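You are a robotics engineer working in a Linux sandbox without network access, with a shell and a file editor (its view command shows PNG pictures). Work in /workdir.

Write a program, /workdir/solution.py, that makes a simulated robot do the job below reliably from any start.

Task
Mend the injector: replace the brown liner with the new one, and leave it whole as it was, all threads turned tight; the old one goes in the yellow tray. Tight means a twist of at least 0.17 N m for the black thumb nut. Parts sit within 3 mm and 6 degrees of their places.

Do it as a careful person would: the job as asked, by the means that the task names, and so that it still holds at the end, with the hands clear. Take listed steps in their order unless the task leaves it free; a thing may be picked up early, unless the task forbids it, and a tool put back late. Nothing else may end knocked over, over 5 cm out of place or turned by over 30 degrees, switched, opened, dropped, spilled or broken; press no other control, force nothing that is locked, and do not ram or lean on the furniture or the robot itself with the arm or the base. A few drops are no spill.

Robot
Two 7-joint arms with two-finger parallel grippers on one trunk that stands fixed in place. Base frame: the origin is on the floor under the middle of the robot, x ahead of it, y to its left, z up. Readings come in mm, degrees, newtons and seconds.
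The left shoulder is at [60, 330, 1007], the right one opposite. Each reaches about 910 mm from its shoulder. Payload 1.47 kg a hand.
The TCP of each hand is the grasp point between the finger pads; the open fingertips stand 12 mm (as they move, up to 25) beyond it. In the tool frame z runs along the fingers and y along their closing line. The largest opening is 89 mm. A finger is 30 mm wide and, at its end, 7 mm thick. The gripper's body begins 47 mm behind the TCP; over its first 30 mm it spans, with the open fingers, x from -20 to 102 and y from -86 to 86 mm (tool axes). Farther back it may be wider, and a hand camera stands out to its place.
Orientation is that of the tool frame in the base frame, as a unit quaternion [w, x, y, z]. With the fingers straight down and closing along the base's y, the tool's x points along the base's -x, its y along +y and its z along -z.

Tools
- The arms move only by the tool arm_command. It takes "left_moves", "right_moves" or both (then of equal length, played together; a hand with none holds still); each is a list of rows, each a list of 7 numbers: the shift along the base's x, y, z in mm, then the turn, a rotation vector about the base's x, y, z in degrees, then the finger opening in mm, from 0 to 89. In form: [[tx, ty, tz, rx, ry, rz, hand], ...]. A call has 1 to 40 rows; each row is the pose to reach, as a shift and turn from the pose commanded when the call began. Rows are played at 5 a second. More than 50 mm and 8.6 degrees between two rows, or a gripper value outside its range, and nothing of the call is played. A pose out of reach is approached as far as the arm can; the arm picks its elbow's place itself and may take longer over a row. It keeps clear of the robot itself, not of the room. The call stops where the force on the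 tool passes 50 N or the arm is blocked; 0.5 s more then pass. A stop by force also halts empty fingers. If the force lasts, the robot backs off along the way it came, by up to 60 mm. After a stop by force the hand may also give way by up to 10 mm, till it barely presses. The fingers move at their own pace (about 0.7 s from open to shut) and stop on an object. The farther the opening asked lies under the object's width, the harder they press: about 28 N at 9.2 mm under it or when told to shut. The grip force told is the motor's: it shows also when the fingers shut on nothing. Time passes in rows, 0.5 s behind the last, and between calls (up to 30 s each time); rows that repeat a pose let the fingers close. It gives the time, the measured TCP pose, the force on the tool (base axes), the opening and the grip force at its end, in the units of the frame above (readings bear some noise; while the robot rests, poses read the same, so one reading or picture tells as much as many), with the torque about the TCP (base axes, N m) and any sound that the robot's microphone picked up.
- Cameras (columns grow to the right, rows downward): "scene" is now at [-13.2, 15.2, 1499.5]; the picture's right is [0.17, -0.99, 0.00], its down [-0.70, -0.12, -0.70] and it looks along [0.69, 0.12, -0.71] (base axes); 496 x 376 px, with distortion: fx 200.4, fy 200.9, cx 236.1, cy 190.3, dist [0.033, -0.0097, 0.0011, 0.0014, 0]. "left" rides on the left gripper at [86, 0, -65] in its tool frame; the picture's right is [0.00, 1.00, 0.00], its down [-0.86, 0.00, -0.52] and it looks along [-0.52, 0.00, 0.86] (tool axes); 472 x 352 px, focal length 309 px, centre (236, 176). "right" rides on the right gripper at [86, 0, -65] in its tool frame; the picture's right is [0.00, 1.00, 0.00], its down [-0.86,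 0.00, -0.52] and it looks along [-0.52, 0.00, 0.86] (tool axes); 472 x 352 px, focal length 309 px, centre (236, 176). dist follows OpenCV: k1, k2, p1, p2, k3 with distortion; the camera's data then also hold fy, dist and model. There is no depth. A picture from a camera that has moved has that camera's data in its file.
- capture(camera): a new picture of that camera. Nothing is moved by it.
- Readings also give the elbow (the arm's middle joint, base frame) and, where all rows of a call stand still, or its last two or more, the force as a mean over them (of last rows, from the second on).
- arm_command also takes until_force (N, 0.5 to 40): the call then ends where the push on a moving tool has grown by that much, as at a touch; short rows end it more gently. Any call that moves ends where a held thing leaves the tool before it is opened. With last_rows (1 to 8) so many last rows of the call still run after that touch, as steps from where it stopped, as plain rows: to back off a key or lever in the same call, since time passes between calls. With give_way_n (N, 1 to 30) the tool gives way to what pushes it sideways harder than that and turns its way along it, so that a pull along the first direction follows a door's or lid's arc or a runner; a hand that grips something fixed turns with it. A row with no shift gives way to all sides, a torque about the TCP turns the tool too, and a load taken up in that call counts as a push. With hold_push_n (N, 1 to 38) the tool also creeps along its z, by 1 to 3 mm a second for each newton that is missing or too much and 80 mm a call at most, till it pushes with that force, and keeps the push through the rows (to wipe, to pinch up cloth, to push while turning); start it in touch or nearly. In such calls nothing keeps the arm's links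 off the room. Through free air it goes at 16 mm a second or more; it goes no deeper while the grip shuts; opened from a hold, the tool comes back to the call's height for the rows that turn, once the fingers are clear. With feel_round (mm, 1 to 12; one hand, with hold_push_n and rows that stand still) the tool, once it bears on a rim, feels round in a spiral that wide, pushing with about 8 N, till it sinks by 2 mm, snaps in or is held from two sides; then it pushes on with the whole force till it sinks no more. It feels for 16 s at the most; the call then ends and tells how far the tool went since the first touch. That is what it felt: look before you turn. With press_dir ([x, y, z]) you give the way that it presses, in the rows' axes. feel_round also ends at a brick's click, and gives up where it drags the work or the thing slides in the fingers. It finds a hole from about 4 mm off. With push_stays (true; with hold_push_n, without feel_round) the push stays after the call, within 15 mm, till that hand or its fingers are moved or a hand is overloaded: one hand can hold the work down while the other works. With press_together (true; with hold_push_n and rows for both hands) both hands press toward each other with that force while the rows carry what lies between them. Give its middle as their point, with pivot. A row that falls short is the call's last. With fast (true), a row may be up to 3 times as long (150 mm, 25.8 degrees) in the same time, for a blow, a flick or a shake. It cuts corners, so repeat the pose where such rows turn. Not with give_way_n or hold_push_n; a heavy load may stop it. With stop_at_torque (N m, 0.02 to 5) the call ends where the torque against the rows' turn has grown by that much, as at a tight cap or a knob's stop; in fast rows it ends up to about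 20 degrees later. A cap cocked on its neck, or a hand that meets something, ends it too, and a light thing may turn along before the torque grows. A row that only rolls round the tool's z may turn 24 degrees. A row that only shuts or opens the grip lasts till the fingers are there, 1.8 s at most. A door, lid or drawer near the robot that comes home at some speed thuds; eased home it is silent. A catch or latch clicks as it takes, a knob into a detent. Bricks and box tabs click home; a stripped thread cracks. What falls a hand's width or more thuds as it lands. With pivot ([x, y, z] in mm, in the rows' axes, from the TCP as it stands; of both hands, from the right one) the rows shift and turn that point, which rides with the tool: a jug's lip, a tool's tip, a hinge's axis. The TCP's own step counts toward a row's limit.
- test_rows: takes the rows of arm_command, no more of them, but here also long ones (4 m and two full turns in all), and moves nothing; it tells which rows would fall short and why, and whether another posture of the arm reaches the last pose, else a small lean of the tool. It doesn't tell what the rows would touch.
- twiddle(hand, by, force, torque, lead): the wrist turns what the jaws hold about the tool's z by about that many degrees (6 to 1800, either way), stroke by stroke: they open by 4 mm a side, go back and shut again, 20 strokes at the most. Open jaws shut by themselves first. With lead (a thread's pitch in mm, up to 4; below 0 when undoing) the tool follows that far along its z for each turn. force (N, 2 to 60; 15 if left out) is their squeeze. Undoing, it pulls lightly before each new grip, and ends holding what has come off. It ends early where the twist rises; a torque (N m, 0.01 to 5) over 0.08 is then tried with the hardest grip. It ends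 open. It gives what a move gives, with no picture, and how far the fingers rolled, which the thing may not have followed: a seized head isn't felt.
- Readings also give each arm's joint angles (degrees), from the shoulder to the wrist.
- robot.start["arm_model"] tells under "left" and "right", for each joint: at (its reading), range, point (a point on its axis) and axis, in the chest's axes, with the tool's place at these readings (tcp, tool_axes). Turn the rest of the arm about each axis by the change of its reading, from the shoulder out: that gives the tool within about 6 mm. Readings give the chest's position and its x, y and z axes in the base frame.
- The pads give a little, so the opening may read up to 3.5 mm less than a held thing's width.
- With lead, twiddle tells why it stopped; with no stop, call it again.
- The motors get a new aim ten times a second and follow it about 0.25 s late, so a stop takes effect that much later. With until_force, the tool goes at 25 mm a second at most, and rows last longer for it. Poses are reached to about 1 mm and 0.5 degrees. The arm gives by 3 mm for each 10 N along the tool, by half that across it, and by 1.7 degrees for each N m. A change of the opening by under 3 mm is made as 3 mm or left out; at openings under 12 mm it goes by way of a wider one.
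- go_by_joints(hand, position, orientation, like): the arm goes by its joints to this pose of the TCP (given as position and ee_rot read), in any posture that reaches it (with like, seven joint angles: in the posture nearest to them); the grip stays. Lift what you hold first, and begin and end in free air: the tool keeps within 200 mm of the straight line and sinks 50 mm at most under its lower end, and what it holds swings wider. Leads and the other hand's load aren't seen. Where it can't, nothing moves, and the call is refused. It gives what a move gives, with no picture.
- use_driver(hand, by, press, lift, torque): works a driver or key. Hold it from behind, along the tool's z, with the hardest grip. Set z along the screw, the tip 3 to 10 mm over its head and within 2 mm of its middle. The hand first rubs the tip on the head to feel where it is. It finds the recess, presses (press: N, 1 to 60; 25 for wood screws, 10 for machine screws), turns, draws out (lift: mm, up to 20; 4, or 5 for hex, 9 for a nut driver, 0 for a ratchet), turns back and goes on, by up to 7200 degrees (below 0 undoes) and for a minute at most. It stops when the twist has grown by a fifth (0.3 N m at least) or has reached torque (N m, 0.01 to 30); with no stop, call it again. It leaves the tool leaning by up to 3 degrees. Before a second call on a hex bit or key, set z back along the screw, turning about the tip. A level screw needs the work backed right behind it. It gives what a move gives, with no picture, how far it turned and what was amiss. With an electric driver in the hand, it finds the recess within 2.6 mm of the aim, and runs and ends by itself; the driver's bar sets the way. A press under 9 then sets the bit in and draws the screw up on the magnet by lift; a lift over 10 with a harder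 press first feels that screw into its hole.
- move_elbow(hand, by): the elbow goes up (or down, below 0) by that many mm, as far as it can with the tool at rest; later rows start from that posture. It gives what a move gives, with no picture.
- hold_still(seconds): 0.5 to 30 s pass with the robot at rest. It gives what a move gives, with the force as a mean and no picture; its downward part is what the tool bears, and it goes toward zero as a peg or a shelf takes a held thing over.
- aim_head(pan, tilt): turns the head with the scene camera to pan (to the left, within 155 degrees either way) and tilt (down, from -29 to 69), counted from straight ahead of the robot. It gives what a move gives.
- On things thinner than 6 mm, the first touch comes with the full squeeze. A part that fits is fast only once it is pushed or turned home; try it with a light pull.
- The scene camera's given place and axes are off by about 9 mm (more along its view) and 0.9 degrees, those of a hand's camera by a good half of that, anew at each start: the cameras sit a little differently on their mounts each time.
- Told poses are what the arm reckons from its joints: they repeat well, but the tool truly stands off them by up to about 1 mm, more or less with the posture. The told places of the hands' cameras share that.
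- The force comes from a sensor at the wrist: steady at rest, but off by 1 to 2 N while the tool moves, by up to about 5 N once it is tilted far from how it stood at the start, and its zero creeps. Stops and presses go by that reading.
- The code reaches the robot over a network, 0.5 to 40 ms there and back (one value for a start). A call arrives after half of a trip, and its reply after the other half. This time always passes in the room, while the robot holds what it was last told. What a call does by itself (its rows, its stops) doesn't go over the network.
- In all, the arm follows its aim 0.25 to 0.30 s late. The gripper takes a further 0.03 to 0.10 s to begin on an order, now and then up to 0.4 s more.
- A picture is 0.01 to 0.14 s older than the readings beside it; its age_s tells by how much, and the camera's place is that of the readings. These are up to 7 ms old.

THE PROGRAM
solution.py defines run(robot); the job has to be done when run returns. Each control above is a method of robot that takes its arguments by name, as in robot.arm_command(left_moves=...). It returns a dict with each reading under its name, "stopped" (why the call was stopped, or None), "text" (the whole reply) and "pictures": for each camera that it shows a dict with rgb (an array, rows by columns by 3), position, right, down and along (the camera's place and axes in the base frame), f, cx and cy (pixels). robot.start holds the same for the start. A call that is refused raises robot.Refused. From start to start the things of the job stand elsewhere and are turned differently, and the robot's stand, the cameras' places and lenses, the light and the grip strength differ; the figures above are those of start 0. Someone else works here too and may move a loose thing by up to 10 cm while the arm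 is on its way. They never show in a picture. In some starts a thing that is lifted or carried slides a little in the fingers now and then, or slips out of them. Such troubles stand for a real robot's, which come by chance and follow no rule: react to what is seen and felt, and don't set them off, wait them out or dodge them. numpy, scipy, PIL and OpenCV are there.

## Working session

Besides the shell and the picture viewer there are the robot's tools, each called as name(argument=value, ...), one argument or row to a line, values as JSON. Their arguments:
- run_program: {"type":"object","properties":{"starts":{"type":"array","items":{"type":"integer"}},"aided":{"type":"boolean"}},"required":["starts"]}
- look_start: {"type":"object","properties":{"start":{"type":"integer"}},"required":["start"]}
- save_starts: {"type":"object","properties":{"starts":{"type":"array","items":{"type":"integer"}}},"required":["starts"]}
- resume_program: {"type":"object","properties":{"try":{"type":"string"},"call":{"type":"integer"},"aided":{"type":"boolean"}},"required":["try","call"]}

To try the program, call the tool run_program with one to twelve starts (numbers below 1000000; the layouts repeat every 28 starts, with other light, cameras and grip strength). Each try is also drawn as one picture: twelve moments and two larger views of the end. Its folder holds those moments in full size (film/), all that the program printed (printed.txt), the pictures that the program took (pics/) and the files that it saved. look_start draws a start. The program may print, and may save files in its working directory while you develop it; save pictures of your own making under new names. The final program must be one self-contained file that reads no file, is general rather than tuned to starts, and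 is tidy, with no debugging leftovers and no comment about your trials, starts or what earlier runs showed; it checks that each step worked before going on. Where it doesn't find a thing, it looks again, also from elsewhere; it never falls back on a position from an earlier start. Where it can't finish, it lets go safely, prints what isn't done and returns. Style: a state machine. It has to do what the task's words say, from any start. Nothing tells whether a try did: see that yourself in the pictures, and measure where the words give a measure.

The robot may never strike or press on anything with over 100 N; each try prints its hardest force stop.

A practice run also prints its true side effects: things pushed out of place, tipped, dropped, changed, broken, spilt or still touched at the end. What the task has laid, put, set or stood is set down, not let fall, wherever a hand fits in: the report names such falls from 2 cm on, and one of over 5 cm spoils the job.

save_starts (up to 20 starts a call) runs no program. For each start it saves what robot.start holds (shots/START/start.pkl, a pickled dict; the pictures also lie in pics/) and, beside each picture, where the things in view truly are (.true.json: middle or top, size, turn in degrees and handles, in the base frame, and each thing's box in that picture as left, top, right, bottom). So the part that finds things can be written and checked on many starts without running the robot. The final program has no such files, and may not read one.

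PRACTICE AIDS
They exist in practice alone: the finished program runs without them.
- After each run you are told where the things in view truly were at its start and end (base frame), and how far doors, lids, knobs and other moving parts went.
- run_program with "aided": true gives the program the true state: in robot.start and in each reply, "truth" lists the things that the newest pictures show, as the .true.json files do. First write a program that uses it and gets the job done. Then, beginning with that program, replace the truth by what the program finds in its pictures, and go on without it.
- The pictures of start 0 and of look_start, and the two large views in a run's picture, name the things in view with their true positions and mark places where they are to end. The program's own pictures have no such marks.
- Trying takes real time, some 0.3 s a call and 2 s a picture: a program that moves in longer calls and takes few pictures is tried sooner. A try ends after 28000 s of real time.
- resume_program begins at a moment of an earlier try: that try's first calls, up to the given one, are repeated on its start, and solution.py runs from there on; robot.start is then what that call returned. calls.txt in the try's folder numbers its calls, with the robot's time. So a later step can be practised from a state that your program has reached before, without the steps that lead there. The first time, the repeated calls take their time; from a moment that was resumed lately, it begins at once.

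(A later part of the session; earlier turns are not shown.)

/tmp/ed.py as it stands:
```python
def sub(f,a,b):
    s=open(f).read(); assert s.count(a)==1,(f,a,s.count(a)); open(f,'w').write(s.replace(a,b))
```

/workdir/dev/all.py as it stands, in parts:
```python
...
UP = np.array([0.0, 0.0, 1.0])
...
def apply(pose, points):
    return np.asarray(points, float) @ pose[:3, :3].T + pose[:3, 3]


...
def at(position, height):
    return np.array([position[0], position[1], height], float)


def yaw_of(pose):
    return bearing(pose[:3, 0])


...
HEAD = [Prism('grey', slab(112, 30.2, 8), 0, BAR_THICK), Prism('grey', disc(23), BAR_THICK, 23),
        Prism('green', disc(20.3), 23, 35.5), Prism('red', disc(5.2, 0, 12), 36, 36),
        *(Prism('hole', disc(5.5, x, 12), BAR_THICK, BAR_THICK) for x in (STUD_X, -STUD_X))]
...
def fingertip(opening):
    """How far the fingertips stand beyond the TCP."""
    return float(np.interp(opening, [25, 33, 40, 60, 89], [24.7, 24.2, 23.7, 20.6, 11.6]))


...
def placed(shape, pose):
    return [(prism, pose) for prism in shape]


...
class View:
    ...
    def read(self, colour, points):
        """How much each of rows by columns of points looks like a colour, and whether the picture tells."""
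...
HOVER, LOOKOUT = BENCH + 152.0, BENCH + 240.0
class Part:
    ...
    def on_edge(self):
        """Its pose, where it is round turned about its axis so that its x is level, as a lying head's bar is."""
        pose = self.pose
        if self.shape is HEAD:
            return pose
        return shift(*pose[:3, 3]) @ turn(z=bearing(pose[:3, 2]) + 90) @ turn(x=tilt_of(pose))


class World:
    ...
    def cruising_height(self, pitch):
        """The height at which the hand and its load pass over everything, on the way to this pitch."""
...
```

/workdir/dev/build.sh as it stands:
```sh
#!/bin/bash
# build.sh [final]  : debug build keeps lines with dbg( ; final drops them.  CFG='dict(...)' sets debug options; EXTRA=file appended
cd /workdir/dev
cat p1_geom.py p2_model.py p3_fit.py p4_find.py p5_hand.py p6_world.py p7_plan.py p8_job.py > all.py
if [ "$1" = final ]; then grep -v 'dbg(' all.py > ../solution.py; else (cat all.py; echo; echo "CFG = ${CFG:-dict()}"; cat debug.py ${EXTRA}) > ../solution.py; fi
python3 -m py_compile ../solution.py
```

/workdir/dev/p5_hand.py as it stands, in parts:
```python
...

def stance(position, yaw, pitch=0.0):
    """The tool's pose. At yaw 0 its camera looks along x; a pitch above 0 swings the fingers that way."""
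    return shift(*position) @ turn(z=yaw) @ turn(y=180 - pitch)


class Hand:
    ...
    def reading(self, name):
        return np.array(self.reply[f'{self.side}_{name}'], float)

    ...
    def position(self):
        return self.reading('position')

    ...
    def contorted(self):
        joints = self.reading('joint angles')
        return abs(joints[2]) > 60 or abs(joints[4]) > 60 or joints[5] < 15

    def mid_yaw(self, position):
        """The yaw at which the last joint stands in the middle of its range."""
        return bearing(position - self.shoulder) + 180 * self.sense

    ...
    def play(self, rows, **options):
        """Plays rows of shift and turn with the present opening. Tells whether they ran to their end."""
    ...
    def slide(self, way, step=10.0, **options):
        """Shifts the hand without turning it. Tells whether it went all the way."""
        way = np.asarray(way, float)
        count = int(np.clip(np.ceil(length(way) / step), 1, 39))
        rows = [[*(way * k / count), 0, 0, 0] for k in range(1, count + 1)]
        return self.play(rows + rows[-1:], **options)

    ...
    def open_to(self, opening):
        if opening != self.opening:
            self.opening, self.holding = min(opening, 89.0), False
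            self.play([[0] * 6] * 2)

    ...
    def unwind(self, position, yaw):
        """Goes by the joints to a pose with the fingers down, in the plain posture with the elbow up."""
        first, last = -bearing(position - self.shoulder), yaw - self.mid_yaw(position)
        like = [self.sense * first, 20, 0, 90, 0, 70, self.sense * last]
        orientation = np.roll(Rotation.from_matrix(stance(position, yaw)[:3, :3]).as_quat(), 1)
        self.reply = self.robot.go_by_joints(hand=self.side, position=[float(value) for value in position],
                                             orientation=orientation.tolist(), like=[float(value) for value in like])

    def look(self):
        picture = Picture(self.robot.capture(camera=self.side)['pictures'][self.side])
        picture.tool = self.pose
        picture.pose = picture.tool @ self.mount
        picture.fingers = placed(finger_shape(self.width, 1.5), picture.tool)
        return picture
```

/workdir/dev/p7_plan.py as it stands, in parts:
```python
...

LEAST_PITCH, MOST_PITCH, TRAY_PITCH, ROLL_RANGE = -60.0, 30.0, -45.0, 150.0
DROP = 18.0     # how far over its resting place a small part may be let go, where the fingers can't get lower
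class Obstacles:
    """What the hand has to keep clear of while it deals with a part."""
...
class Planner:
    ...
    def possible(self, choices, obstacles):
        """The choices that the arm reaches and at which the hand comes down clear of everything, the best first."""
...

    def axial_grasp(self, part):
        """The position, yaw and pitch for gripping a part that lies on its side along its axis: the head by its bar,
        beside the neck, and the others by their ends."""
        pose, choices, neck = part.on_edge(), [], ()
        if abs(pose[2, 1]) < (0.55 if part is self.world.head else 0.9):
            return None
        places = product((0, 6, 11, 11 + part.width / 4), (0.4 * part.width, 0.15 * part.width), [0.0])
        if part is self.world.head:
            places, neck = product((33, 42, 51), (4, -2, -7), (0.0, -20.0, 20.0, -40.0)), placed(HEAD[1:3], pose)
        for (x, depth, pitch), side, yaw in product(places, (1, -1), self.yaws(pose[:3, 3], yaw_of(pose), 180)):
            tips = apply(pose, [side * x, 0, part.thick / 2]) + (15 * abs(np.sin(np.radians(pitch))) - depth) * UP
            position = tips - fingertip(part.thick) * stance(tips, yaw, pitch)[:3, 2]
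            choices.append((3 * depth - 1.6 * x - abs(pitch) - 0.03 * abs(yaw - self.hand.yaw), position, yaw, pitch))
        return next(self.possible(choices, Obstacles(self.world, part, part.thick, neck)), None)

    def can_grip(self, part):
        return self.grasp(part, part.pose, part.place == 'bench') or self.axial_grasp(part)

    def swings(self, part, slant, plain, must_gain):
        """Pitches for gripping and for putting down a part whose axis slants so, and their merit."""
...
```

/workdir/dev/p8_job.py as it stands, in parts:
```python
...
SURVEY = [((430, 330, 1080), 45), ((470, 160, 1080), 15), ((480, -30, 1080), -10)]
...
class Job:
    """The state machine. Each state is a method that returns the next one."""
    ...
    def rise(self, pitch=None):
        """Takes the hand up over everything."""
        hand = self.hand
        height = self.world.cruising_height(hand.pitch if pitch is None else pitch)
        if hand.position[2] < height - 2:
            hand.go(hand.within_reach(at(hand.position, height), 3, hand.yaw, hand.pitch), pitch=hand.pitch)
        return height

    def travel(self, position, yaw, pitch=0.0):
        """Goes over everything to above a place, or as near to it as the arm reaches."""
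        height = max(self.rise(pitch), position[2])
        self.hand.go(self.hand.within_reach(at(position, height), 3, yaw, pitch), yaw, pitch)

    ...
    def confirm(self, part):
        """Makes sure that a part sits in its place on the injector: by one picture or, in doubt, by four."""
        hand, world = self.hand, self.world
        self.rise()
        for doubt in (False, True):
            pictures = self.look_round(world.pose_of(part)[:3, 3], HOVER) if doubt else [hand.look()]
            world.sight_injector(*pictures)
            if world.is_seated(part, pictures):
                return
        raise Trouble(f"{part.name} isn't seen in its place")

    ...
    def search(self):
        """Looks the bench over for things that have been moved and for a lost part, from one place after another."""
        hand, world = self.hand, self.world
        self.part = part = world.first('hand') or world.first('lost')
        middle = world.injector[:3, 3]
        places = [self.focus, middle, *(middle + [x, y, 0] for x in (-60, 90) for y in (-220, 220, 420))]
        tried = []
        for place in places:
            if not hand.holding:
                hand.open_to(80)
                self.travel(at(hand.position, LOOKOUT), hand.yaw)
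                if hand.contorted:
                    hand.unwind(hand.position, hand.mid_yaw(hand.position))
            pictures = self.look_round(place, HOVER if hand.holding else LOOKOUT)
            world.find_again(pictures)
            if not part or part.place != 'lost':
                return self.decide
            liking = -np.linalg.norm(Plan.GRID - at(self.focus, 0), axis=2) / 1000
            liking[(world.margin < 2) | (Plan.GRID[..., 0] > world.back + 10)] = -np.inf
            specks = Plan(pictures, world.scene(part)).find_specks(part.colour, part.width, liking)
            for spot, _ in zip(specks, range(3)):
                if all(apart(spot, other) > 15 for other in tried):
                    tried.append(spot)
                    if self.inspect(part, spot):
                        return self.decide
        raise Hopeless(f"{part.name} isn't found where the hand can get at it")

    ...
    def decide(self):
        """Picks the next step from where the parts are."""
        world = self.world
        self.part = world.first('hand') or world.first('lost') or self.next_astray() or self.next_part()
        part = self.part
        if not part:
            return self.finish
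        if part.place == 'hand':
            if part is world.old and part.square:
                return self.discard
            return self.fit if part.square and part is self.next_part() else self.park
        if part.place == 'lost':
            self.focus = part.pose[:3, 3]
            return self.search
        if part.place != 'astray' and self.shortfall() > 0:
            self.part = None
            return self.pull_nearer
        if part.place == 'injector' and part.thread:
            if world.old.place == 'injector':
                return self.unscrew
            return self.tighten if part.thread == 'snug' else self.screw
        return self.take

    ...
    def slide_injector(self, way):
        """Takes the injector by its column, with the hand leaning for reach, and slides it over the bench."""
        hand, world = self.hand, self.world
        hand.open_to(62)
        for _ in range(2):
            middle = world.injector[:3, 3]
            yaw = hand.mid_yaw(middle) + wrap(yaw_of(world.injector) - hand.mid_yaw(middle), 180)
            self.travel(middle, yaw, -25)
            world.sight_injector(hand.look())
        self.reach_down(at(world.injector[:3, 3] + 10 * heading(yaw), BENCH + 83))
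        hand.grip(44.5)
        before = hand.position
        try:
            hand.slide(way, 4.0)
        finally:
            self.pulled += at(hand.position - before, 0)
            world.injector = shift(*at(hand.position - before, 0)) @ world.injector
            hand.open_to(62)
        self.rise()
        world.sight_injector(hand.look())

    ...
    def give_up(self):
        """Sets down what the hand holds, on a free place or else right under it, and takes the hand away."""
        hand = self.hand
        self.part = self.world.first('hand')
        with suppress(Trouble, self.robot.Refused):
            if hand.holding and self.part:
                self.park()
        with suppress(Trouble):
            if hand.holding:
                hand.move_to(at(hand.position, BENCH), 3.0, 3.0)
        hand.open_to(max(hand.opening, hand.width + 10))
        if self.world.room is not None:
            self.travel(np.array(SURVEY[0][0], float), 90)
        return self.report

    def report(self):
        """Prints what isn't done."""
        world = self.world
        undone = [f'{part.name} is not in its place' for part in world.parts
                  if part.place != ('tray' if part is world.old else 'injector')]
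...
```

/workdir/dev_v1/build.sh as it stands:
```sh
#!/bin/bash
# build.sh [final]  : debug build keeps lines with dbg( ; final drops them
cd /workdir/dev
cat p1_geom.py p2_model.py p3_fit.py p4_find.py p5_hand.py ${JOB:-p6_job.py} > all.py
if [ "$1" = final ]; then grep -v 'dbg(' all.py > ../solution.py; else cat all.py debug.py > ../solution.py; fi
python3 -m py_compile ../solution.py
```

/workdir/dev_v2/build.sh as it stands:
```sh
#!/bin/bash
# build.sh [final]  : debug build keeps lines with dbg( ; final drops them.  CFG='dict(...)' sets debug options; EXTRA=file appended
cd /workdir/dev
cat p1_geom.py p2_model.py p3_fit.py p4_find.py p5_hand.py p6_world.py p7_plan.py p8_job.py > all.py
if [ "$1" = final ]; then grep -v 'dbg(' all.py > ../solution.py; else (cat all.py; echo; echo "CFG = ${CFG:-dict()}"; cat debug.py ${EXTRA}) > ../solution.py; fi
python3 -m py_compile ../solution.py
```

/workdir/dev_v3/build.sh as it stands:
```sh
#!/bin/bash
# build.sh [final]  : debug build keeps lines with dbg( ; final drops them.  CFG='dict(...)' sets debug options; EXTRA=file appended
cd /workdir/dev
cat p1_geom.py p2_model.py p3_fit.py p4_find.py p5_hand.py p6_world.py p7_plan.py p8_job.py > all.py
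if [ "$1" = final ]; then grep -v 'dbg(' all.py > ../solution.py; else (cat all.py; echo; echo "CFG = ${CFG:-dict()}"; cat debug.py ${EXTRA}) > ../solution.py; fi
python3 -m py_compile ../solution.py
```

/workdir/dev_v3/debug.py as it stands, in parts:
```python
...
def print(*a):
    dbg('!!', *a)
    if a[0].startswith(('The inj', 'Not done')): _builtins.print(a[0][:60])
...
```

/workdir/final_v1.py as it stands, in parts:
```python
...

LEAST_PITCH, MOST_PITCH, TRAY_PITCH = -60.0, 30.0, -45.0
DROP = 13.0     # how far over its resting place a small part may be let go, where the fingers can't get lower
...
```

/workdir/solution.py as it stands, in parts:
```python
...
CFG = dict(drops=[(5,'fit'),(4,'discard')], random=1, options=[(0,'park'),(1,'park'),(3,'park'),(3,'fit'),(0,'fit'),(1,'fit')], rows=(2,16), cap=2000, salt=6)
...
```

```bash
cd /workdir/dev; awk '$1>=176 && $1<=206' ../runs/034_start15/trace.txt | sed 's/ g[0-9]* F\[[^]]*\] T\[[^]]*\]//' | cut -c1-330; grep -A12 "v26\]" ../runs/034_start15/log.txt | grep -v "choice" | head -20 | cut -c1-220
```

```text
176 379.0 arm 5x[  0.    0.  118.7   0.   -0.    0.    0. ] -> [446.8, -41.3, 901.8] w6.4 J[47, 4, -2, 135, -147, 22, 156] 
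177 380.8 arm 6x[  63.2 -101.8    0.2   19.    23.5  -14.6    0. ] -> [510.2, -143.0, 902.3] w6.4 J[72, 56, -59, 66, -118, -55, 146] 
178 capture left v024
180 capture left v025
181 385.9 arm 21x[  0.   -0.7 -97.5   0.    0.    0.    0. ] until_force=4.0 -> [510.1, -143.2, 804.6] w6.4 J[71, 59, -51, 76, -111, -43, 136] 
182 390.0 arm 21x[  0.1  -0.5 -23.8   0.    0.    0.    0. ] until_force=3.0 -> [511.0, -143.9, 787.8] w6.4 J[70, 59, -50, 77, -110, -41, 133] stopped in row 18 (left hand): the force on the tool changed by as much as was asked; the commanded pose now lies on the row's line, as far along as the tool got
183 391.2 arm 7x[-0.8  0.2 -7.   0.   0.   0.   0. ] until_force=3.0 -> [510.5, -144.0, 787.6] w6.4 J[70, 59, -50, 78, -109, -40, 133] stopped in row 4 (left hand): the force on the tool changed by as much as was asked; the commanded pose now lies on the row's line, as far along as the tool got
184 392.2 arm 2x[0.  0.  2.5 0.  0.  0.  0. ] -> [510.3, -143.3, 789.9] w6.4 J[70, 59, -50, 78, -110, -41, 133] 
185 393.4 arm 2x[ 0.   0.   0.   0.   0.   0.  20.4] -> [510.3, -143.3, 789.9] w20.0 J[70, 59, -50, 78, -110, -41, 133] 
186 395.2 arm 6x[ 0.   0.  25.   0.   0.   0.  20.4] until_force=4.0 -> [510.0, -143.3, 815.0] w20.0 J[71, 58, -52, 76, -112, -44, 136] 
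187 396.5 arm 4x[ 0.   0.  87.   0.1 -0.1  0.  20.4] -> [510.2, -142.9, 902.3] w20.0 J[72, 56, -60, 66, -117, -55, 146] 
188 397.9 arm 2x[ 0.  0.  0.  0.  0.  0. 80.] -> [510.1, -143.0, 902.4] w80.0 J[72, 56, -60, 66, -117, -55, 146] 
189 capture left v026
190 399.4 arm 2x[ 0.   0.   0.   0.   0.   0.  20.4] -> [510.1, -143.0, 902.4] w20.4 J[72, 56, -60, 66, -117, -55, 146] 
191 401.4 arm 18x[ 49.9 419.   -0.4 -12.2  35.2 126.7  20.4] -> [526.6, 4.0, 901.1] w20.4 J[75, 83, -105, 77, -93, -87, 176] left hand out of reach, approached as far as the arm can: row 7 (row 7: joint 7 at its end (1 is at the shoulder); short by 26.0 mm and 8.0 degrees)
192 402.2 arm 12x[ 33.4 272.    0.9 -14.2  15.8  83.8  20.4] -> [526.6, 4.8, 901.1] w20.4 J[75, 82, -105, 77, -93, -87, 175] left hand out of reach, approached as far as the arm can: row 1 (row 1: joint 7 at its end (1 is at the shoulder); short by 24.0 mm and 8.0 degrees)
193 403.2 arm 2x[ 0.   0.   0.   0.   0.   0.  24.4] -> [526.6, 4.8, 901.1] w24.4 J[75, 82, -105, 77, -93, -87, 176] 
194 404.6 arm 2x[ 0.  0.  0.  0.  0.  0. 80.] -> [526.6, 4.8, 901.1] w80.0 J[75, 82, -105, 77, -93, -87, 176] 
195 405.3 arm 4x[ 0.   0.  88.9  0.1 19.3  0.  80. ] -> [525.8, 4.7, 901.8] w80.0 J[74, 84, -107, 77, -91, -89, 176] left hand out of reach, approached as far as the arm can: row 1 (row 1: joint 7 at its end (1 is at the shoulder); short by 29.0 mm and 6.0 degrees)
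196 406.3 arm 2x[ 0.  0.  0.  0.  0.  0. 84.] -> [525.8, 4.6, 901.8] w84.0 J[74, 84, -107, 77, -91, -89, 176] 
197 407.5 arm 2x[ 0.  0.  0.  0.  0.  0. 80.] -> [525.8, 4.6, 901.8] w80.0 J[74, 84, -107, 77, -91, -89, 176] 
198 408.3 arm 4x[ 0.   0.  88.2  0.2 18.9 -0.  80. ] -> [525.8, 4.5, 903.0] w80.0 J[74, 84, -107, 77, -91, -89, 176] left hand out of reach, approached as far as the arm can: row 1 (row 1: joint 7 at its end (1 is at the shoulder); short by 28.0 mm and 6.0 degrees)
199 409.2 arm 2x[ 0.  0.  0.  0.  0.  0. 84.] -> [525.6, 5.7, 903.0] w84.0 J[74, 84, -107, 77, -91, -89, 175] 
200 410.4 arm 2x[ 0.  0.  0.  0.  0.  0. 80.] -> [525.6, 5.7, 903.0] w80.0 J[74, 84, -107, 77, -91, -89, 175] 
201 411.2 arm 4x[ 0.   0.  87.   0.2 18.9 -0.  80. ] -> [525.2, 5.6, 903.5] w80.0 J[73, 85, -108, 76, -90, -90, 176] left hand out of reach, approached as far as the arm can: row 1 (row 1: joint 7 at its end (1 is at the shoulder); short by 28.0 mm and 6.0 degrees)
202 412.2 arm 2x[ 0.  0.  0.  0.  0.  0. 84.] -> [525.5, 5.6, 904.9] w84.0 J[73, 84, -108, 76, -90, -90, 176] 
203 413.1 arm 2x[ 0.  0.  0.  0.  0.  0. 80.] -> [525.5, 5.6, 904.9] w80.0 J[73, 84, -108, 76, -90, -90, 176] 
204 413.9 arm 4x[ 0.   0.  85.1  0.2 18.4 -0.  80. ] -> [525.7, 5.8, 905.9] w80.0 J[73, 84, -108, 76, -90, -90, 176] left hand out of reach, approached as far as the arm can: row 1 (row 1: joint 7 at its end (1 is at the shoulder); short by 27.0 mm and 6.0 degrees)
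205 414.9 arm 2x[ 0.  0.  0.  0.  0.  0. 84.] -> [525.6, 5.8, 905.9] w84.0 J[73, 84, -108, 76, -90, -90, 175] 
206 416.1 arm 2x[ 0.  0.  0.  0.  0.  0. 80.] -> [525.7, 5.8, 905.9] w80.0 J[73, 84, -108, 76, -90, -90, 175] 
[189 398s v26] the tray [ 0.9 -0.5  0. ] 0.25 0.8 141
[189 398s v26] area 709.54
[189 398s v26] == take the new liner
[192 402s v26] !! take: a pose is out of reach
[192 402s v26] == recover the new liner
[193 403s v26] == search the new liner
[195 405s v26] !! search: a pose is out of reach
[195 405s v26] == recover the new liner
[196 406s v26] == search the new liner
[198 408s v26] !! search: a pose is out of reach
[198 408s v26] == recover the new liner
[199 409s v26] == search the new liner
[201 411s v26] !! search: a pose is out of reach
[201 411s v26] == recover the new liner
[202 412s v26] == search the new liner
[204 414s v26] !! search: a pose is out of reach
[204 414s v26] == recover the new liner
[205 415s v26] == search the new liner
[207 417s v26] !! search: a pose is out of reach
[207 417s v26] == recover the new liner
```

```bash
cd /workdir/dev; python3 - <<'E'
import glob,re
from collections import Counter
import numpy as np
for d in sorted(glob.glob('/workdir/runs/0[123]?_start*/')):
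    try: T=open(d+'trace.txt').read().split('\n'); L=open(d+'log.txt').read()
    except: continue
    if int(d[14:17])<20: continue
    J={}
    for l in T:
        m=re.match(r'(\d+) .* J(\[[^]]*\])',l)
        if m: J[int(m[1])]=eval(m[2])
    st=[(int(n),s,p) for n,s,p in re.findall(r'\[(\d+) \d+s v-?\d+\] == (\w+) (.*)',L)]
    out=[]
    for (n,s,p),prev in zip(st[1:],st):
        ks=[k for k in J if k<=n]
        if not ks: continue
        j=J[max(ks)]
        if abs(j[2])>60 or abs(j[4])>90 or j[5]<0: out.append('%s>%s%s'%(prev[1][:4],s[:4],j[2:7:1][:1]+j[4:6]))
    nreach=L.count('a pose is out of reach')
    if out or nreach: print(d[14:-1],'D' if 'DROP' in L else 'N',nreach,' '.join(out[:4]))
E
```

```text
020_start41 N 0 disc>take[0, 0, -1]
020_start43 N 0 disc>take[-44, -32, -6]
020_start47 N 0 park>sear[69, -33, -35]
022_start56 D 0 disc>take[1, -34, -6]
022_start69 D 0 take>park[39, 39, -18] park>sear[66, -12, 23] sear>take[61, -44, 76] park>sear[69, -36, 65]
022_start81 D 0 disc>take[-2, -17, -8]
023_start97 D 1 disc>take[0, -1, -1]
023_start99 D 0 disc>take[-41, 17, -7] fit>reco[-64, 44, 72] reco>sear[-64, 43, 74]
024_start63 D 0 park>sear[69, -42, -25]
024_start86 D 0 take>park[3, -4, -11]
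024_start90 D 0 fit>reco[70, -30, 58] reco>sear[71, -29, 59]
024_start92 D 0 park>sear[-95, -4, -31] sear>take[-64, 12, 53] sear>take[-74, 54, 80] sear>take[-74, 55, 82]
024_start97 D 0 take>park[111, 174, 48] disc>reco[61, -18, 40] reco>sear[61, -18, 40] give>repo[129, -32, 93]
026_start0 N 0 park>sear[-10, 91, 50]
026_start11 N 0 park>sear[-6, 125, 30]
026_start20 N 0 park>sear[64, 20, -52]
026_start5 N 0 park>sear[30, 3, -54]
026_start9 N 0 park>sear[23, 124, 33] sear>take[67, -28, 60]
028_start0 N 0 park>sear[-1, 122, 29]
028_start103 N 0 park>sear[82, 159, 24] park>sear[11, -21, -13] park>reco[22, 5, -63] reco>sear[24, 5, -51]
028_start11 N 0 park>sear[77, 158, 25]
028_start20 N 0 park>sear[90, 150, 32]
028_start5 N 0 park>sear[86, 159, 24]
028_start9 N 0 park>sear[-93, 5, -30]
029_start10 N 0 take>reco[-73, 35, 63] reco>sear[-73, 35, 63] sear>give[106, 37, 65]
029_start22 N 0 take>reco[-63, 30, 62] reco>sear[-63, 30, 62]
031_start10 D 0 take>park[-14, 128, 36] park>sear[78, 150, -42] take>park[-11, 97, 52] take>park[105, 1, 42]
031_start15 D 0 take>park[8, 26, -7] disc>take[-42, 21, -6] fit>reco[-66, 20, 57] reco>sear[-66, 20, 57]
031_start19 D 0 sear>take[-65, 42, 72] sear>take[-62, 41, 72] sear>take[-67, 43, 72]
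031_start21 D 0 take>park[-32, -94, 37]
031_start3 D 2 sear>reco[93, 72, 104] reco>sear[93, 72, 104] sear>reco[93, 71, 105] reco>sear[93, 71, 104]
031_start4 D 0 sear>give[-142, 10, 51] give>repo[-144, 15, 84]
031_start7 D 0 park>sear[-23, -123, 23]
031_start8 D 0 sear>give[106, 37, 67]
034_start10 D 0 park>sear[-8, 126, 30] take>park[-54, -29, -59] park>sear[-74, -153, -59] park>sear[48, 27, -26]
034_start15 D 16 take>disc[-1, -157, 39] disc>take[-60, -117, -55] take>reco[-105, -93, -87] reco>sear[-105, -93, -87]
034_start17 D 0 take>fit[1, -135, 50] take>fit[-61, 48, 50] take>fit[-65, 58, 67] scre>take[-79, 33, 61]
034_start21 D 0 fit>scre[73, -28, 59] scre>tigh[84, -42, 66] tigh>tigh[62, -24, 58] fini>repo[129, -33, 94]
034_start4 D 0 take>fit[-22, -136, 33] fit>take[64, -43, 73] fit>take[64, -43, 74] fit>scre[68, -41, 70]
034_start7 D 0 park>sear[-73, -21, -55]
034_start8 D 0 take>park[115, 144, -18] park>sear[116, 8, 47]
```

```bash
cd /workdir/dev; python3 - <<'E'
exec(open('/tmp/ed.py').read())
f='p5_hand.py'
sub(f,"or joints[5] < 15","or joints[5] < 0")
sub(f,"""    def look(self):""","""    def free_wrist(self):
        \"\"\"Rolls the hand back if the last joint is near an end of its range.\"\"\"
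        last = self.sense * self.reading('joint angles')[6]
        if abs(last) > ROLL_RANGE:
            self.play([[0, 0, 0, *(np.sign(last) * angle * self.pose[:3, 2])] for angle in (20, 40, 60)])

    def look(self):""")
sub(f,"""def stance(position""","""ROLL_RANGE = 150.0      # how far the last joint is used, either way


def stance(position""")
f='p7_plan.py'
sub(f,"LEAST_PITCH, MOST_PITCH, TRAY_PITCH, ROLL_RANGE = -60.0, 30.0, -45.0, 150.0","LEAST_PITCH, MOST_PITCH, TRAY_PITCH = -60.0, 30.0, -45.0")
s=open(f).read(); a=s.index("    def axial_grasp"); b=s.index("    def can_grip")
s=s[:a]+'''    def axial_grasp(self, part):
        """The position, yaw and pitch for gripping a part that lies on its side along its axis: the head by its bar,
        beside the neck, and the others by their ends."""
        pose, head, choices = part.on_edge(), part is self.world.head, []
        if abs(pose[2, 1]) < (0.55 if head else 0.9):
            return None
        asides = (33, 42, 51) if head else (0, 6, 11, 11 + part.width / 4)
        depths = (4, -2, -7) if head else (0.4 * part.width, 0.15 * part.width)
        yaws, middle = self.yaws(pose[:3, 3], yaw_of(pose), 180), apply(pose, part.thick / 2 * UP)
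        for aside, side, depth, yaw, pitch in product(asides, (1, -1), depths, yaws, (0.0, -20.0, 20.0, -40.0)):
            tips = middle + side * aside * pose[:3, 0] + (15 * abs(np.sin(np.radians(pitch))) - depth) * UP
            along = stance(tips, yaw, pitch)[:3, 2]
            if head or (tips - middle) @ along > 0.1 * part.width:
                merit = 3 * depth - 1.6 * aside - abs(pitch) - 0.03 * abs(yaw - self.hand.yaw)
                choices.append((merit, tips - fingertip(part.thick) * along, yaw, pitch))
        neck = placed(HEAD[1:3], pose) if head else ()
        return next(self.possible(choices, Obstacles(self.world, part, part.thick, neck)), None)

'''+s[b:]
open(f,'w').write(s)
f='p8_job.py'
sub(f,"""        self.rise()
        return self.search

""","""        with suppress(Trouble, self.robot.Refused):
            self.rise()
        if hand.contorted or abs(hand.pose[2, 1]) > 0.05:
            self.straighten()
        return self.search

    def straighten(self):
        \"\"\"Draws the hand up and back, and brings the arm by its joints into the plain posture.\"\"\"
        hand, home = self.hand, np.array(SURVEY[1][0], float)
        hand.free_wrist()
        hand.slide(home - hand.position, 30.0)
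        hand.unwind(home, hand.mid_yaw(home))
        return self.decide

""")
sub(f,"""                hand.open_to(80)
                self.travel(at(hand.position, LOOKOUT), hand.yaw)
                if hand.contorted:
                    hand.unwind(hand.position, hand.mid_yaw(hand.position))
""","""                hand.open_to(80)
                if hand.contorted:
                    self.straighten()
""")
sub(f,"""        if part.place == 'lost':
            self.focus""","""        if self.hand.contorted:
            self.rise()
            return self.straighten
        if part.place == 'lost':
            self.focus""")
E
grep -n "return self.decide" p8_job.py | wc -l; python3 t_case.py 034:19:31 | cut -c1-200; ls ../runs/034_start15/ck*
```

```text
13
034:19:31 the brown liner true [739.0, 28.0, 753.0] 90 ident True [739.05  28.03 753.2 ] 90 reach 740 back 822
   None
   [((0, 'reach'), 12), ((-45, 'reach'), 8), ((-30, 'reach'), 8), ((-15, 'reach'), 8), ((15, 'reach'), 8), ((30, 'reach'), 8), ((-60, 'reach'), 6)]
    BAR(x6 z-5)t90 -20>-20 0>-45 ok
../runs/034_start15/ck0024.pkl
../runs/034_start15/ck0059.pkl
../runs/034_start15/ck0066.pkl
../runs/034_start15/ck0095.pkl
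../runs/034_start15/ck0102.pkl
../runs/034_start15/ck0110.pkl
../runs/034_start15/ck0117.pkl
../runs/034_start15/ck0124.pkl
../runs/034_start15/ck0131.pkl
../runs/034_start15/ck0142.pkl
../runs/034_start15/ck0166.pkl
../runs/034_start15/ck0174.pkl
../runs/034_start15/ck0189.pkl
```

```bash
cd /workdir/dev; python3 - <<'E'
exec(open('/tmp/ed.py').read())
f='p8_job.py'
sub(f,"""        with suppress(Trouble, self.robot.Refused):
            self.rise()
        if hand.contorted or abs(hand.pose[2, 1]) > 0.05:
            self.straighten()
        return self.search
""","""        if hand.contorted:
            self.straighten()
        self.rise()
        return self.search
""")
sub(f,"""        hand.free_wrist()
        hand.slide(home""","""        for _ in range(2):
            hand.slide(max(self.world.cruising_height(hand.pitch) - hand.position[2], 0.0) * UP)
            hand.free_wrist()
        hand.slide(home""")
sub(f,"""            self.rise()
            return self.straighten""","""            return self.straighten""")
f='p5_hand.py'
sub(f,"""        joints = self.reading('joint angles')
        return abs(joints[2]) > 60 or abs(joints[4]) > 60 or joints[5] < 0
""","""        \"\"\"Whether the elbow or the wrist has wandered far from the plain posture, or the hand tips sideways.\"\"\"
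        _, _, upper, _, fore, bend, last = self.reading('joint angles')
        return max(abs(upper), abs(fore)) > 60 or bend < 0 or abs(last) > 170 or abs(self.pose[2, 1]) > 0.05
""")
E
cat > x_res.py <<'E'

_decide = Job.decide
def _once(self):
    Job.decide = _decide
    self.part = self.world.new
    return self.take
if CFG.get('force_take'): Job.decide = _once
E
CFG="dict(resume='/workdir/runs/034_start15/ck0189.pkl', force_take=1, until='w.ring.place==\"injector\" and w.new.place==\"injector\"')" EXTRA=x_res.py ./build.sh
```

```text
(no output)
```

resume_program(
  try="034_start15",
  call=189,
  aided=true,
)

```text
start 15: the program ran to its end; ended at 510 s after 66 calls; force stops 0; side effects: none; picture: runs/035_start15/film.png
truly, at the start (base frame, mm): injector body middle [586.0, 48.0, 799.0], turned -106.0 degrees; new liner middle [559.0, 276.0, 793.0], turned -72.0 degrees; injector head middle [586.0, 48.0, 844.0], turned -106.0 degrees; black thumb nut middle [598.0, 91.0, 846.0], turned -106.0 degrees; black thumb nut middle [574.0, 4.0, 846.0], turned -106.0 degrees; split scrap top [521.0, -156.0, 754.0], turned -127.0 degrees; liner holder middle [559.0, 276.0, 767.0], turned -72.0 degrees; yellow tray middle [521.0, -156.0, 762.0], turned -127.0 degrees
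truly, at the end (base frame, mm): injector body middle [586.0, 48.0, 799.0], turned -105.0 degrees; new liner middle [586.0, 48.0, 805.0], turned -88.0 degrees; graphite seal ring middle [586.0, 47.0, 830.0], turned 119.0 degrees; injector head middle [641.0, 170.0, 768.0], turned -16.0 degrees; black thumb nut middle [490.0, 100.0, 760.0], turned 159.0 degrees; black thumb nut middle [501.0, 160.0, 760.0], turned 171.0 degrees; brown liner middle [526.0, -159.0, 757.0], turned 43.0 degrees; split scrap top [522.0, -157.0, 754.0], turned -127.0 degrees; yellow tray middle [522.0, -157.0, 762.0], turned -127.0 degrees; liner holder middle [559.0, 276.0, 767.0], turned -72.0 degrees; preparation rack middle [840.0, -100.0, 761.0], turned -90.0 degrees; injector leaflet middle [881.0, 235.0, 883.0], turned -92.0 degrees; headspace vial middle [805.0, -210.0, 787.0], turned -90.0 degrees; headspace vial middle [813.0, -262.0, 787.0], turned -90.0 degrees; headspace vial middle [805.0, -314.0, 787.0], turned -90.0 degrees
enough
```

```bash
cd /workdir/dev; head -16 ../runs/035_start15/trace.txt | sed 's/ g[0-9]* F\[[^]]*\] T\[[^]]*\]//' | cut -c1-200; grep "==\|!!" ../runs/035_start15/log.txt | cut -c1-100
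```

```text
190 399.4 arm 2x[ 0.   0.   0.   0.   0.   0.  20.4] -> [510.1, -143.3, 902.5] w20.4 J[72, 56, -60, 66, -117, -55, 146] 
191 401.3 arm 18x[ 49.9 419.3  -0.5 -12.2  35.2 126.7  20.4] -> [527.3, 4.5, 901.4] w20.4 J[75, 83, -105, 77, -92, -87, 175] left hand out of reach, approached as far as the arm can: row 7 (row 7: joi
192 402.1 arm 12x[ 32.7 271.5   0.6 -14.   15.9  83.9  20.4] -> [526.6, 5.0, 901.5] w20.4 J[75, 83, -105, 78, -92, -87, 176] left hand out of reach, approached as far as the arm can: row 1 (row 1: joi
193 403.1 arm 2x[ 0.   0.   0.   0.   0.   0.  24.4] -> [526.6, 4.9, 901.4] w24.4 J[75, 83, -105, 78, -92, -87, 176] 
194 404.1 arm 2x[ 0.   0.   0.6  0.   0.   0.  24.4] -> [526.6, 5.0, 901.4] w24.4 J[75, 83, -105, 78, -92, -87, 176] 
195 405.2 arm 3x[  0.    0.    0.   19.9  -0.2 -56.6  24.4] -> [526.3, 4.7, 901.6] w24.4 J[76, 72, -93, 76, -106, -77, 117] 
196 406.2 arm 2x[ 0.   0.   0.4  0.   0.   0.  24.4] -> [526.6, 5.1, 901.7] w24.4 J[76, 72, -93, 76, -106, -77, 118] 
197 408.8 arm 10x[-56.6 154.9 178.3   0.    0.    0.   24.4] -> [469.3, 160.1, 1080.2] w24.4 J[84, 47, -107, 92, -128, -83, 100] 
198 414.4 go_  hand=left position=[470.0, 160.0, 1080.0] -> [470.2, 160.2, 1079.9] w24.4 J[24, -7, -2, 106, 0, 81, 0] 
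199 415.8 arm 2x[ 0.  0.  0.  0.  0.  0. 80.] -> [470.1, 160.2, 1079.8] w80.0 J[25, -7, -2, 106, 0, 81, 0] 
200 420.4 arm 20x[  56.5 -155.2  -89.8    0.    -0.2 -147.1   80. ] -> [526.6, 5.0, 989.6] w80.0 J[26, 19, 10, 90, -3, 72, -133] 
201 capture left v000
202 422.2 arm 6x[ 0.  0.  0.  0.  0. 90. 80.] -> [526.3, 4.6, 990.5] w80.0 J[34, 18, 1, 89, 0, 72, -44] 
203 capture left v001
204 424.0 arm 6x[ 0.  0.  0.  0.  0. 90. 80.] -> [526.2, 4.4, 990.4] w80.0 J[42, 19, -8, 89, 3, 72, 43] 
205 capture left v002
[189 0s v-1] == _once None
[189 0s v-1] == take the new liner
[192 402s v-1] !! take: a pose is out of reach
[192 402s v-1] == recover the new liner
[198 414s v-1] == search the new liner
[207 426s v3] == take the new liner
[217 449s v5] == fit the new liner
[232 471s v7] == take the seal ring
[242 489s v9] == fit the seal ring
```

```bash
cd /workdir/dev; CFG="dict(random=3, options=[(k,'park') for k in range(4)]+[(4,'discard')]+[(k,'fit') for k in (0,1,2,3,5)], rows=(2,18), cap=2000, salt=7)" ./build.sh
```

```text
(no output)
```

run_program(
  starts=[0,2,5,6,9,11,13,14,16,18,20,22],
  aided=true,
)

```text
start 0: the program ran to its end; ended at 1345 s after 698 calls; force stops 0; side effects: none; picture: runs/036_start0/film.png
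truly, at the start (base frame, mm): injector body middle [670.0, 250.0, 799.0], turned -100.0 degrees; new liner middle [742.0, 424.0, 793.0], turned -76.0 degrees; injector head middle [670.0, 250.0, 844.0], turned -100.0 degrees; black thumb nut middle [678.0, 294.0, 846.0], turned -100.0 degrees; black thumb nut middle [662.0, 206.0, 846.0], turned -100.0 degrees; split scrap top [714.0, 18.0, 754.0], turned -89.0 degrees; yellow tray middle [714.0, 18.0, 762.0], turned -89.0 degrees; liner holder middle [742.0, 424.0, 767.0], turned -76.0 degrees
truly, at the end (base frame, mm): injector body middle [666.0, 252.0, 799.0], turned -102.0 degrees; injector head middle [666.0, 253.0, 844.0], turned -103.0 degrees; black thumb nut middle [676.0, 296.0, 846.0], turned -54.0 degrees; black thumb nut middle [656.0, 208.0, 846.0], turned -108.0 degrees; split scrap top [714.0, 18.0, 754.0], turned -89.0 degrees
The injector is mended.

start 2: the program ran to its end; ended at 1139 s after 594 calls; force stops 0; side effects: none; picture: runs/036_start2/film.png
truly, at the start (base frame, mm): injector body middle [733.0, 204.0, 799.0], turned -91.0 degrees; new liner middle [681.0, 358.0, 793.0], turned -94.0 degrees; injector head middle [733.0, 204.0, 844.0], turned -91.0 degrees; black thumb nut middle [733.0, 249.0, 846.0], turned -91.0 degrees; black thumb nut middle [732.0, 159.0, 846.0], turned -91.0 degrees; split scrap top [645.0, -85.0, 754.0], turned -84.0 degrees; yellow tray middle [645.0, -85.0, 762.0], turned -84.0 degrees
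truly, at the end (base frame, mm): injector body middle [732.0, 205.0, 799.0], turned -91.0 degrees; injector head middle [732.0, 205.0, 844.0], turned -91.0 degrees; black thumb nut middle [733.0, 250.0, 846.0], turned 28.0 degrees; black thumb nut middle [731.0, 160.0, 846.0], turned 126.0 degrees; brown liner middle [658.0, -82.0, 757.0], turned 99.0 degrees; split scrap top [645.0, -86.0, 754.0], turned -84.0 degrees; liner holder middle [681.0, 358.0, 767.0], turned -94.0 degrees
The injector is mended.

start 5: the program ran to its end; ended at 1264 s after 631 calls; force stops 0; side effects: none; picture: runs/036_start5/film.png
truly, at the start (base frame, mm): injector body middle [549.0, 16.0, 799.0], turned -120.0 degrees; new liner middle [631.0, 223.0, 793.0], turned -82.0 degrees; injector head middle [549.0, 16.0, 844.0], turned -120.0 degrees; black thumb nut middle [571.0, 55.0, 846.0], turned -120.0 degrees; black thumb nut middle [526.0, -23.0, 846.0], turned -120.0 degrees; split scrap top [642.0, -209.0, 754.0], turned -83.0 degrees; liner holder middle [631.0, 223.0, 767.0], turned -82.0 degrees; yellow tray middle [642.0, -209.0, 762.0], turned -83.0 degrees
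truly, at the end (base frame, mm): injector body middle [551.0, 15.0, 799.0], turned -121.0 degrees; injector head middle [551.0, 15.0, 844.0], turned -121.0 degrees; black thumb nut middle [574.0, 54.0, 846.0], turned 112.0 degrees; black thumb nut middle [528.0, -23.0, 846.0], turned -24.0 degrees; split scrap top [642.0, -210.0, 754.0], turned -83.0 degrees; liner holder middle [631.0, 223.0, 767.0], turned -82.0 degrees
The injector is mended.

start 6: the program ran to its end; ended at 1092 s after 560 calls; force stops 0; side effects: none; picture: runs/036_start6/film.png
truly, at the start (base frame, mm): injector body middle [520.0, 132.0, 799.0], turned -51.0 degrees; new liner middle [598.0, 370.0, 793.0], turned -81.0 degrees; injector head middle [520.0, 132.0, 844.0], turned -51.0 degrees; black thumb nut middle [492.0, 166.0, 846.0], turned -51.0 degrees; black thumb nut middle [549.0, 97.0, 846.0], turned -51.0 degrees; split scrap top [571.0, -70.0, 754.0], turned -85.0 degrees; liner holder middle [598.0, 370.0, 767.0], turned -81.0 degrees; yellow tray middle [571.0, -70.0, 762.0], turned -85.0 degrees; injector leaflet middle [818.0, 338.0, 883.0], turned -85.0 degrees
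truly, at the end (base frame, mm): injector body middle [520.0, 132.0, 799.0], turned -51.0 degrees; injector head middle [520.0, 132.0, 844.0], turned -50.0 degrees; black thumb nut middle [491.0, 166.0, 846.0], turned 31.0 degrees; black thumb nut middle [780.0, -48.0, 763.0], turned -63.0 degrees; brown liner middle [582.0, -74.0, 757.0], turned -113.0 degrees; split scrap top [571.0, -70.0, 754.0], turned -85.0 degrees; liner holder middle [597.0, 370.0, 767.0], turned -81.0 degrees
Not done: the second thumb nut is not in its place; the firs

start 9: the program ran to its end; ended at 1046 s after 522 calls; force stops 0; side effects: none; picture: runs/036_start9/film.png
truly, at the start (base frame, mm): injector body middle [576.0, 119.0, 799.0], turned -69.0 degrees; new liner middle [670.0, 362.0, 793.0], turned -82.0 degrees; injector head middle [576.0, 119.0, 844.0], turned -69.0 degrees; black thumb nut middle [560.0, 161.0, 846.0], turned -69.0 degrees; black thumb nut middle [592.0, 77.0, 846.0], turned -69.0 degrees; split scrap top [626.0, -100.0, 754.0], turned -82.0 degrees; yellow tray middle [626.0, -100.0, 762.0], turned -82.0 degrees; liner holder middle [670.0, 362.0, 767.0], turned -82.0 degrees
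truly, at the end (base frame, mm): injector body middle [576.0, 120.0, 799.0], turned -69.0 degrees; injector head middle [576.0, 120.0, 844.0], turned -69.0 degrees; black thumb nut middle [560.0, 162.0, 846.0], turned -29.0 degrees; black thumb nut middle [592.0, 77.0, 846.0], turned 82.0 degrees; brown liner middle [639.0, -97.0, 757.0], turned 96.0 degrees; split scrap top [626.0, -100.0, 754.0], turned -82.0 degrees; liner holder middle [670.0, 362.0, 767.0], turned -82.0 degrees
The injector is mended.

start 11: the program ran to its end; ended at 1158 s after 603 calls; force stops 0; side effects: none; picture: runs/036_start11/film.png
truly, at the start (base frame, mm): injector body middle [651.0, 209.0, 799.0], turned -142.0 degrees; new liner middle [671.0, 353.0, 793.0], turned -90.0 degrees; injector head middle [651.0, 209.0, 844.0], turned -142.0 degrees; black thumb nut middle [686.0, 237.0, 846.0], turned -142.0 degrees; black thumb nut middle [615.0, 182.0, 846.0], turned -142.0 degrees; split scrap top [683.0, -38.0, 754.0], turned -75.0 degrees; liner holder middle [671.0, 353.0, 767.0], turned -90.0 degrees; yellow tray middle [683.0, -38.0, 762.0], turned -75.0 degrees
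truly, at the end (base frame, mm): injector body middle [649.0, 209.0, 799.0], turned -142.0 degrees; injector head middle [650.0, 209.0, 844.0], turned -142.0 degrees; black thumb nut middle [685.0, 237.0, 846.0], turned -142.0 degrees; black thumb nut middle [613.0, 181.0, 846.0], turned -27.0 degrees; brown liner middle [696.0, -39.0, 757.0], turned -73.0 degrees; split scrap top [683.0, -38.0, 754.0], turned -75.0 degrees; liner holder middle [671.0, 353.0, 767.0], turned -90.0 degrees
The injector is mended.

start 13: the program ran to its end; ended at 1307 s after 664 calls; force stops 0; side effects: none; picture: runs/036_start13/film.png
truly, at the start (base frame, mm): injector body middle [609.0, 43.0, 799.0], turned -115.0 degrees; new liner middle [582.0, 202.0, 793.0], turned -96.0 degrees; injector head middle [609.0, 43.0, 844.0], turned -115.0 degrees; black thumb nut middle [627.0, 84.0, 846.0], turned -115.0 degrees; black thumb nut middle [590.0, 3.0, 846.0], turned -115.0 degrees; split scrap top [584.0, -238.0, 754.0], turned -115.0 degrees; liner holder middle [582.0, 202.0, 767.0], turned -96.0 degrees; yellow tray middle [584.0, -238.0, 762.0], turned -115.0 degrees
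truly, at the end (base frame, mm): injector body middle [609.0, 44.0, 799.0], turned -115.0 degrees; injector head middle [609.0, 44.0, 844.0], turned -115.0 degrees; black thumb nut middle [628.0, 85.0, 846.0], turned -164.0 degrees; black thumb nut middle [589.0, 4.0, 846.0], turned -158.0 degrees; split scrap top [584.0, -239.0, 754.0], turned -115.0 degrees; liner holder middle [582.0, 202.0, 767.0], turned -96.0 degrees
The injector is mended.

start 14: the program ran to its end; ended at 1084 s after 541 calls; force stops 0; side effects: none; picture: runs/036_start14/film.png
truly, at the start (base frame, mm): injector body middle [661.0, -52.0, 799.0], turned -78.0 degrees; new liner middle [704.0, 227.0, 793.0], turned -102.0 degrees; injector head middle [661.0, -52.0, 844.0], turned -78.0 degrees; black thumb nut middle [652.0, -8.0, 846.0], turned -78.0 degrees; black thumb nut middle [671.0, -96.0, 846.0], turned -78.0 degrees; split scrap top [750.0, -224.0, 754.0], turned -105.0 degrees; liner holder middle [704.0, 227.0, 767.0], turned -102.0 degrees
truly, at the end (base frame, mm): injector body middle [660.0, -51.0, 799.0], turned -78.0 degrees; injector head middle [659.0, -51.0, 844.0], turned -78.0 degrees; black thumb nut middle [650.0, -7.0, 846.0], turned 33.0 degrees; black thumb nut middle [669.0, -95.0, 846.0], turned 77.0 degrees; brown liner middle [764.0, -227.0, 757.0], turned 50.0 degrees; split scrap top [750.0, -224.0, 754.0], turned -105.0 degrees; liner holder middle [704.0, 227.0, 767.0], turned -102.0 degrees
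truly, parts that move: vortex cup slides from 0 (shut) to 3 (open) mm: -0 at the start, -0 to -0 on the way, -0 at the end
The injector is mended.

start 16: the program ran to its end; ended at 877 s after 453 calls; force stops 0; side effects: none; picture: runs/036_start16/film.png
truly, at the start (base frame, mm): injector body middle [599.0, 65.0, 799.0], turned -127.0 degrees; new liner middle [684.0, 251.0, 793.0], turned -107.0 degrees; injector head middle [599.0, 65.0, 844.0], turned -127.0 degrees; black thumb nut middle [626.0, 101.0, 846.0], turned -127.0 degrees; black thumb nut middle [572.0, 29.0, 846.0], turned -127.0 degrees; split scrap top [625.0, -183.0, 754.0], turned -82.0 degrees; yellow tray middle [625.0, -183.0, 762.0], turned -82.0 degrees; liner holder middle [684.0, 251.0, 767.0], turned -107.0 degrees
truly, at the end (base frame, mm): injector body middle [599.0, 65.0, 799.0], turned -127.0 degrees; injector head middle [599.0, 65.0, 844.0], turned -127.0 degrees; black thumb nut middle [626.0, 101.0, 846.0], turned 146.0 degrees; black thumb nut middle [572.0, 29.0, 846.0], turned -41.0 degrees; split scrap top [625.0, -183.0, 754.0], turned -83.0 degrees; liner holder middle [684.0, 251.0, 767.0], turned -107.0 degrees
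The injector is mended.

start 18: the program ran to its end; ended at 816 s after 427 calls; force stops 0; side effects: split worn was dropped, not set down; picture: runs/036_start18/film.png
truly, at the start (base frame, mm): injector body middle [696.0, 199.0, 799.0], turned -91.0 degrees; new liner middle [758.0, 424.0, 793.0], turned -79.0 degrees; injector head middle [696.0, 199.0, 844.0], turned -91.0 degrees; black thumb nut middle [696.0, 244.0, 846.0], turned -91.0 degrees; black thumb nut middle [695.0, 154.0, 846.0], turned -91.0 degrees; split scrap top [783.0, -25.0, 754.0], turned -92.0 degrees; yellow tray middle [783.0, -25.0, 762.0], turned -92.0 degrees
truly, at the end (base frame, mm): injector body middle [696.0, 199.0, 799.0], turned -91.0 degrees; injector head middle [650.0, 359.0, 768.0], turned 48.0 degrees; black thumb nut middle [700.0, 80.0, 760.0], turned -19.0 degrees; black thumb nut middle [701.0, 318.0, 760.0], turned 140.0 degrees; split scrap top [783.0, -25.0, 754.0], turned -92.0 degrees
truly, parts that move: vortex cup slides from 0 (shut) to 3 (open) mm: -0 at the start, -0 to -0 on the way, -0 at the end
Not done: the first thumb nut is not in its place; the secon

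start 20: the program ran to its end; ended at 959 s after 506 calls; force stops 0; side effects: none; picture: runs/036_start20/film.png
truly, at the start (base frame, mm): injector body middle [695.0, 62.0, 799.0], turned -59.0 degrees; new liner middle [691.0, 269.0, 793.0], turned -89.0 degrees; injector head middle [695.0, 62.0, 844.0], turned -59.0 degrees; black thumb nut middle [672.0, 101.0, 846.0], turned -59.0 degrees; black thumb nut middle [718.0, 23.0, 846.0], turned -59.0 degrees; split scrap top [631.0, -173.0, 754.0], turned -99.0 degrees; liner holder middle [691.0, 269.0, 767.0], turned -89.0 degrees; yellow tray middle [631.0, -173.0, 762.0], turned -99.0 degrees
truly, at the end (base frame, mm): injector body middle [693.0, 66.0, 799.0], turned -58.0 degrees; injector head middle [693.0, 66.0, 844.0], turned -58.0 degrees; black thumb nut middle [669.0, 104.0, 846.0], turned -27.0 degrees; black thumb nut middle [717.0, 27.0, 846.0], turned 48.0 degrees; brown liner middle [645.0, -175.0, 757.0], turned 78.0 degrees; split scrap top [631.0, -173.0, 754.0], turned -99.0 degrees; liner holder middle [691.0, 269.0, 767.0], turned -89.0 degrees
The injector is mended.

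start 22: the program ran to its end; ended at 1043 s after 550 calls; force stops 0; side effects: none; picture: runs/036_start22/film.png
truly, at the start (base frame, mm): injector body middle [592.0, 59.0, 799.0], turned -60.0 degrees; new liner middle [613.0, 314.0, 793.0], turned -114.0 degrees; injector head middle [592.0, 59.0, 844.0], turned -60.0 degrees; black thumb nut middle [569.0, 97.0, 846.0], turned -60.0 degrees; black thumb nut middle [614.0, 20.0, 846.0], turned -60.0 degrees; split scrap top [586.0, -159.0, 754.0], turned -98.0 degrees; yellow tray middle [586.0, -159.0, 762.0], turned -98.0 degrees; liner holder middle [613.0, 314.0, 767.0], turned -114.0 degrees
truly, at the end (base frame, mm): injector body middle [592.0, 59.0, 799.0], turned -60.0 degrees; graphite seal ring middle [629.0, 70.0, 766.0], turned -20.0 degrees; injector head middle [570.0, 189.0, 768.0], turned 30.0 degrees; black thumb nut middle [661.0, 149.0, 760.0], turned -107.0 degrees; black thumb nut middle [520.0, -31.0, 760.0], turned 157.0 degrees; split scrap top [586.0, -159.0, 754.0], turned -98.0 degrees; liner holder middle [613.0, 314.0, 767.0], turned -114.0 degrees
Not done: the first thumb nut is not in its place; the secon
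```

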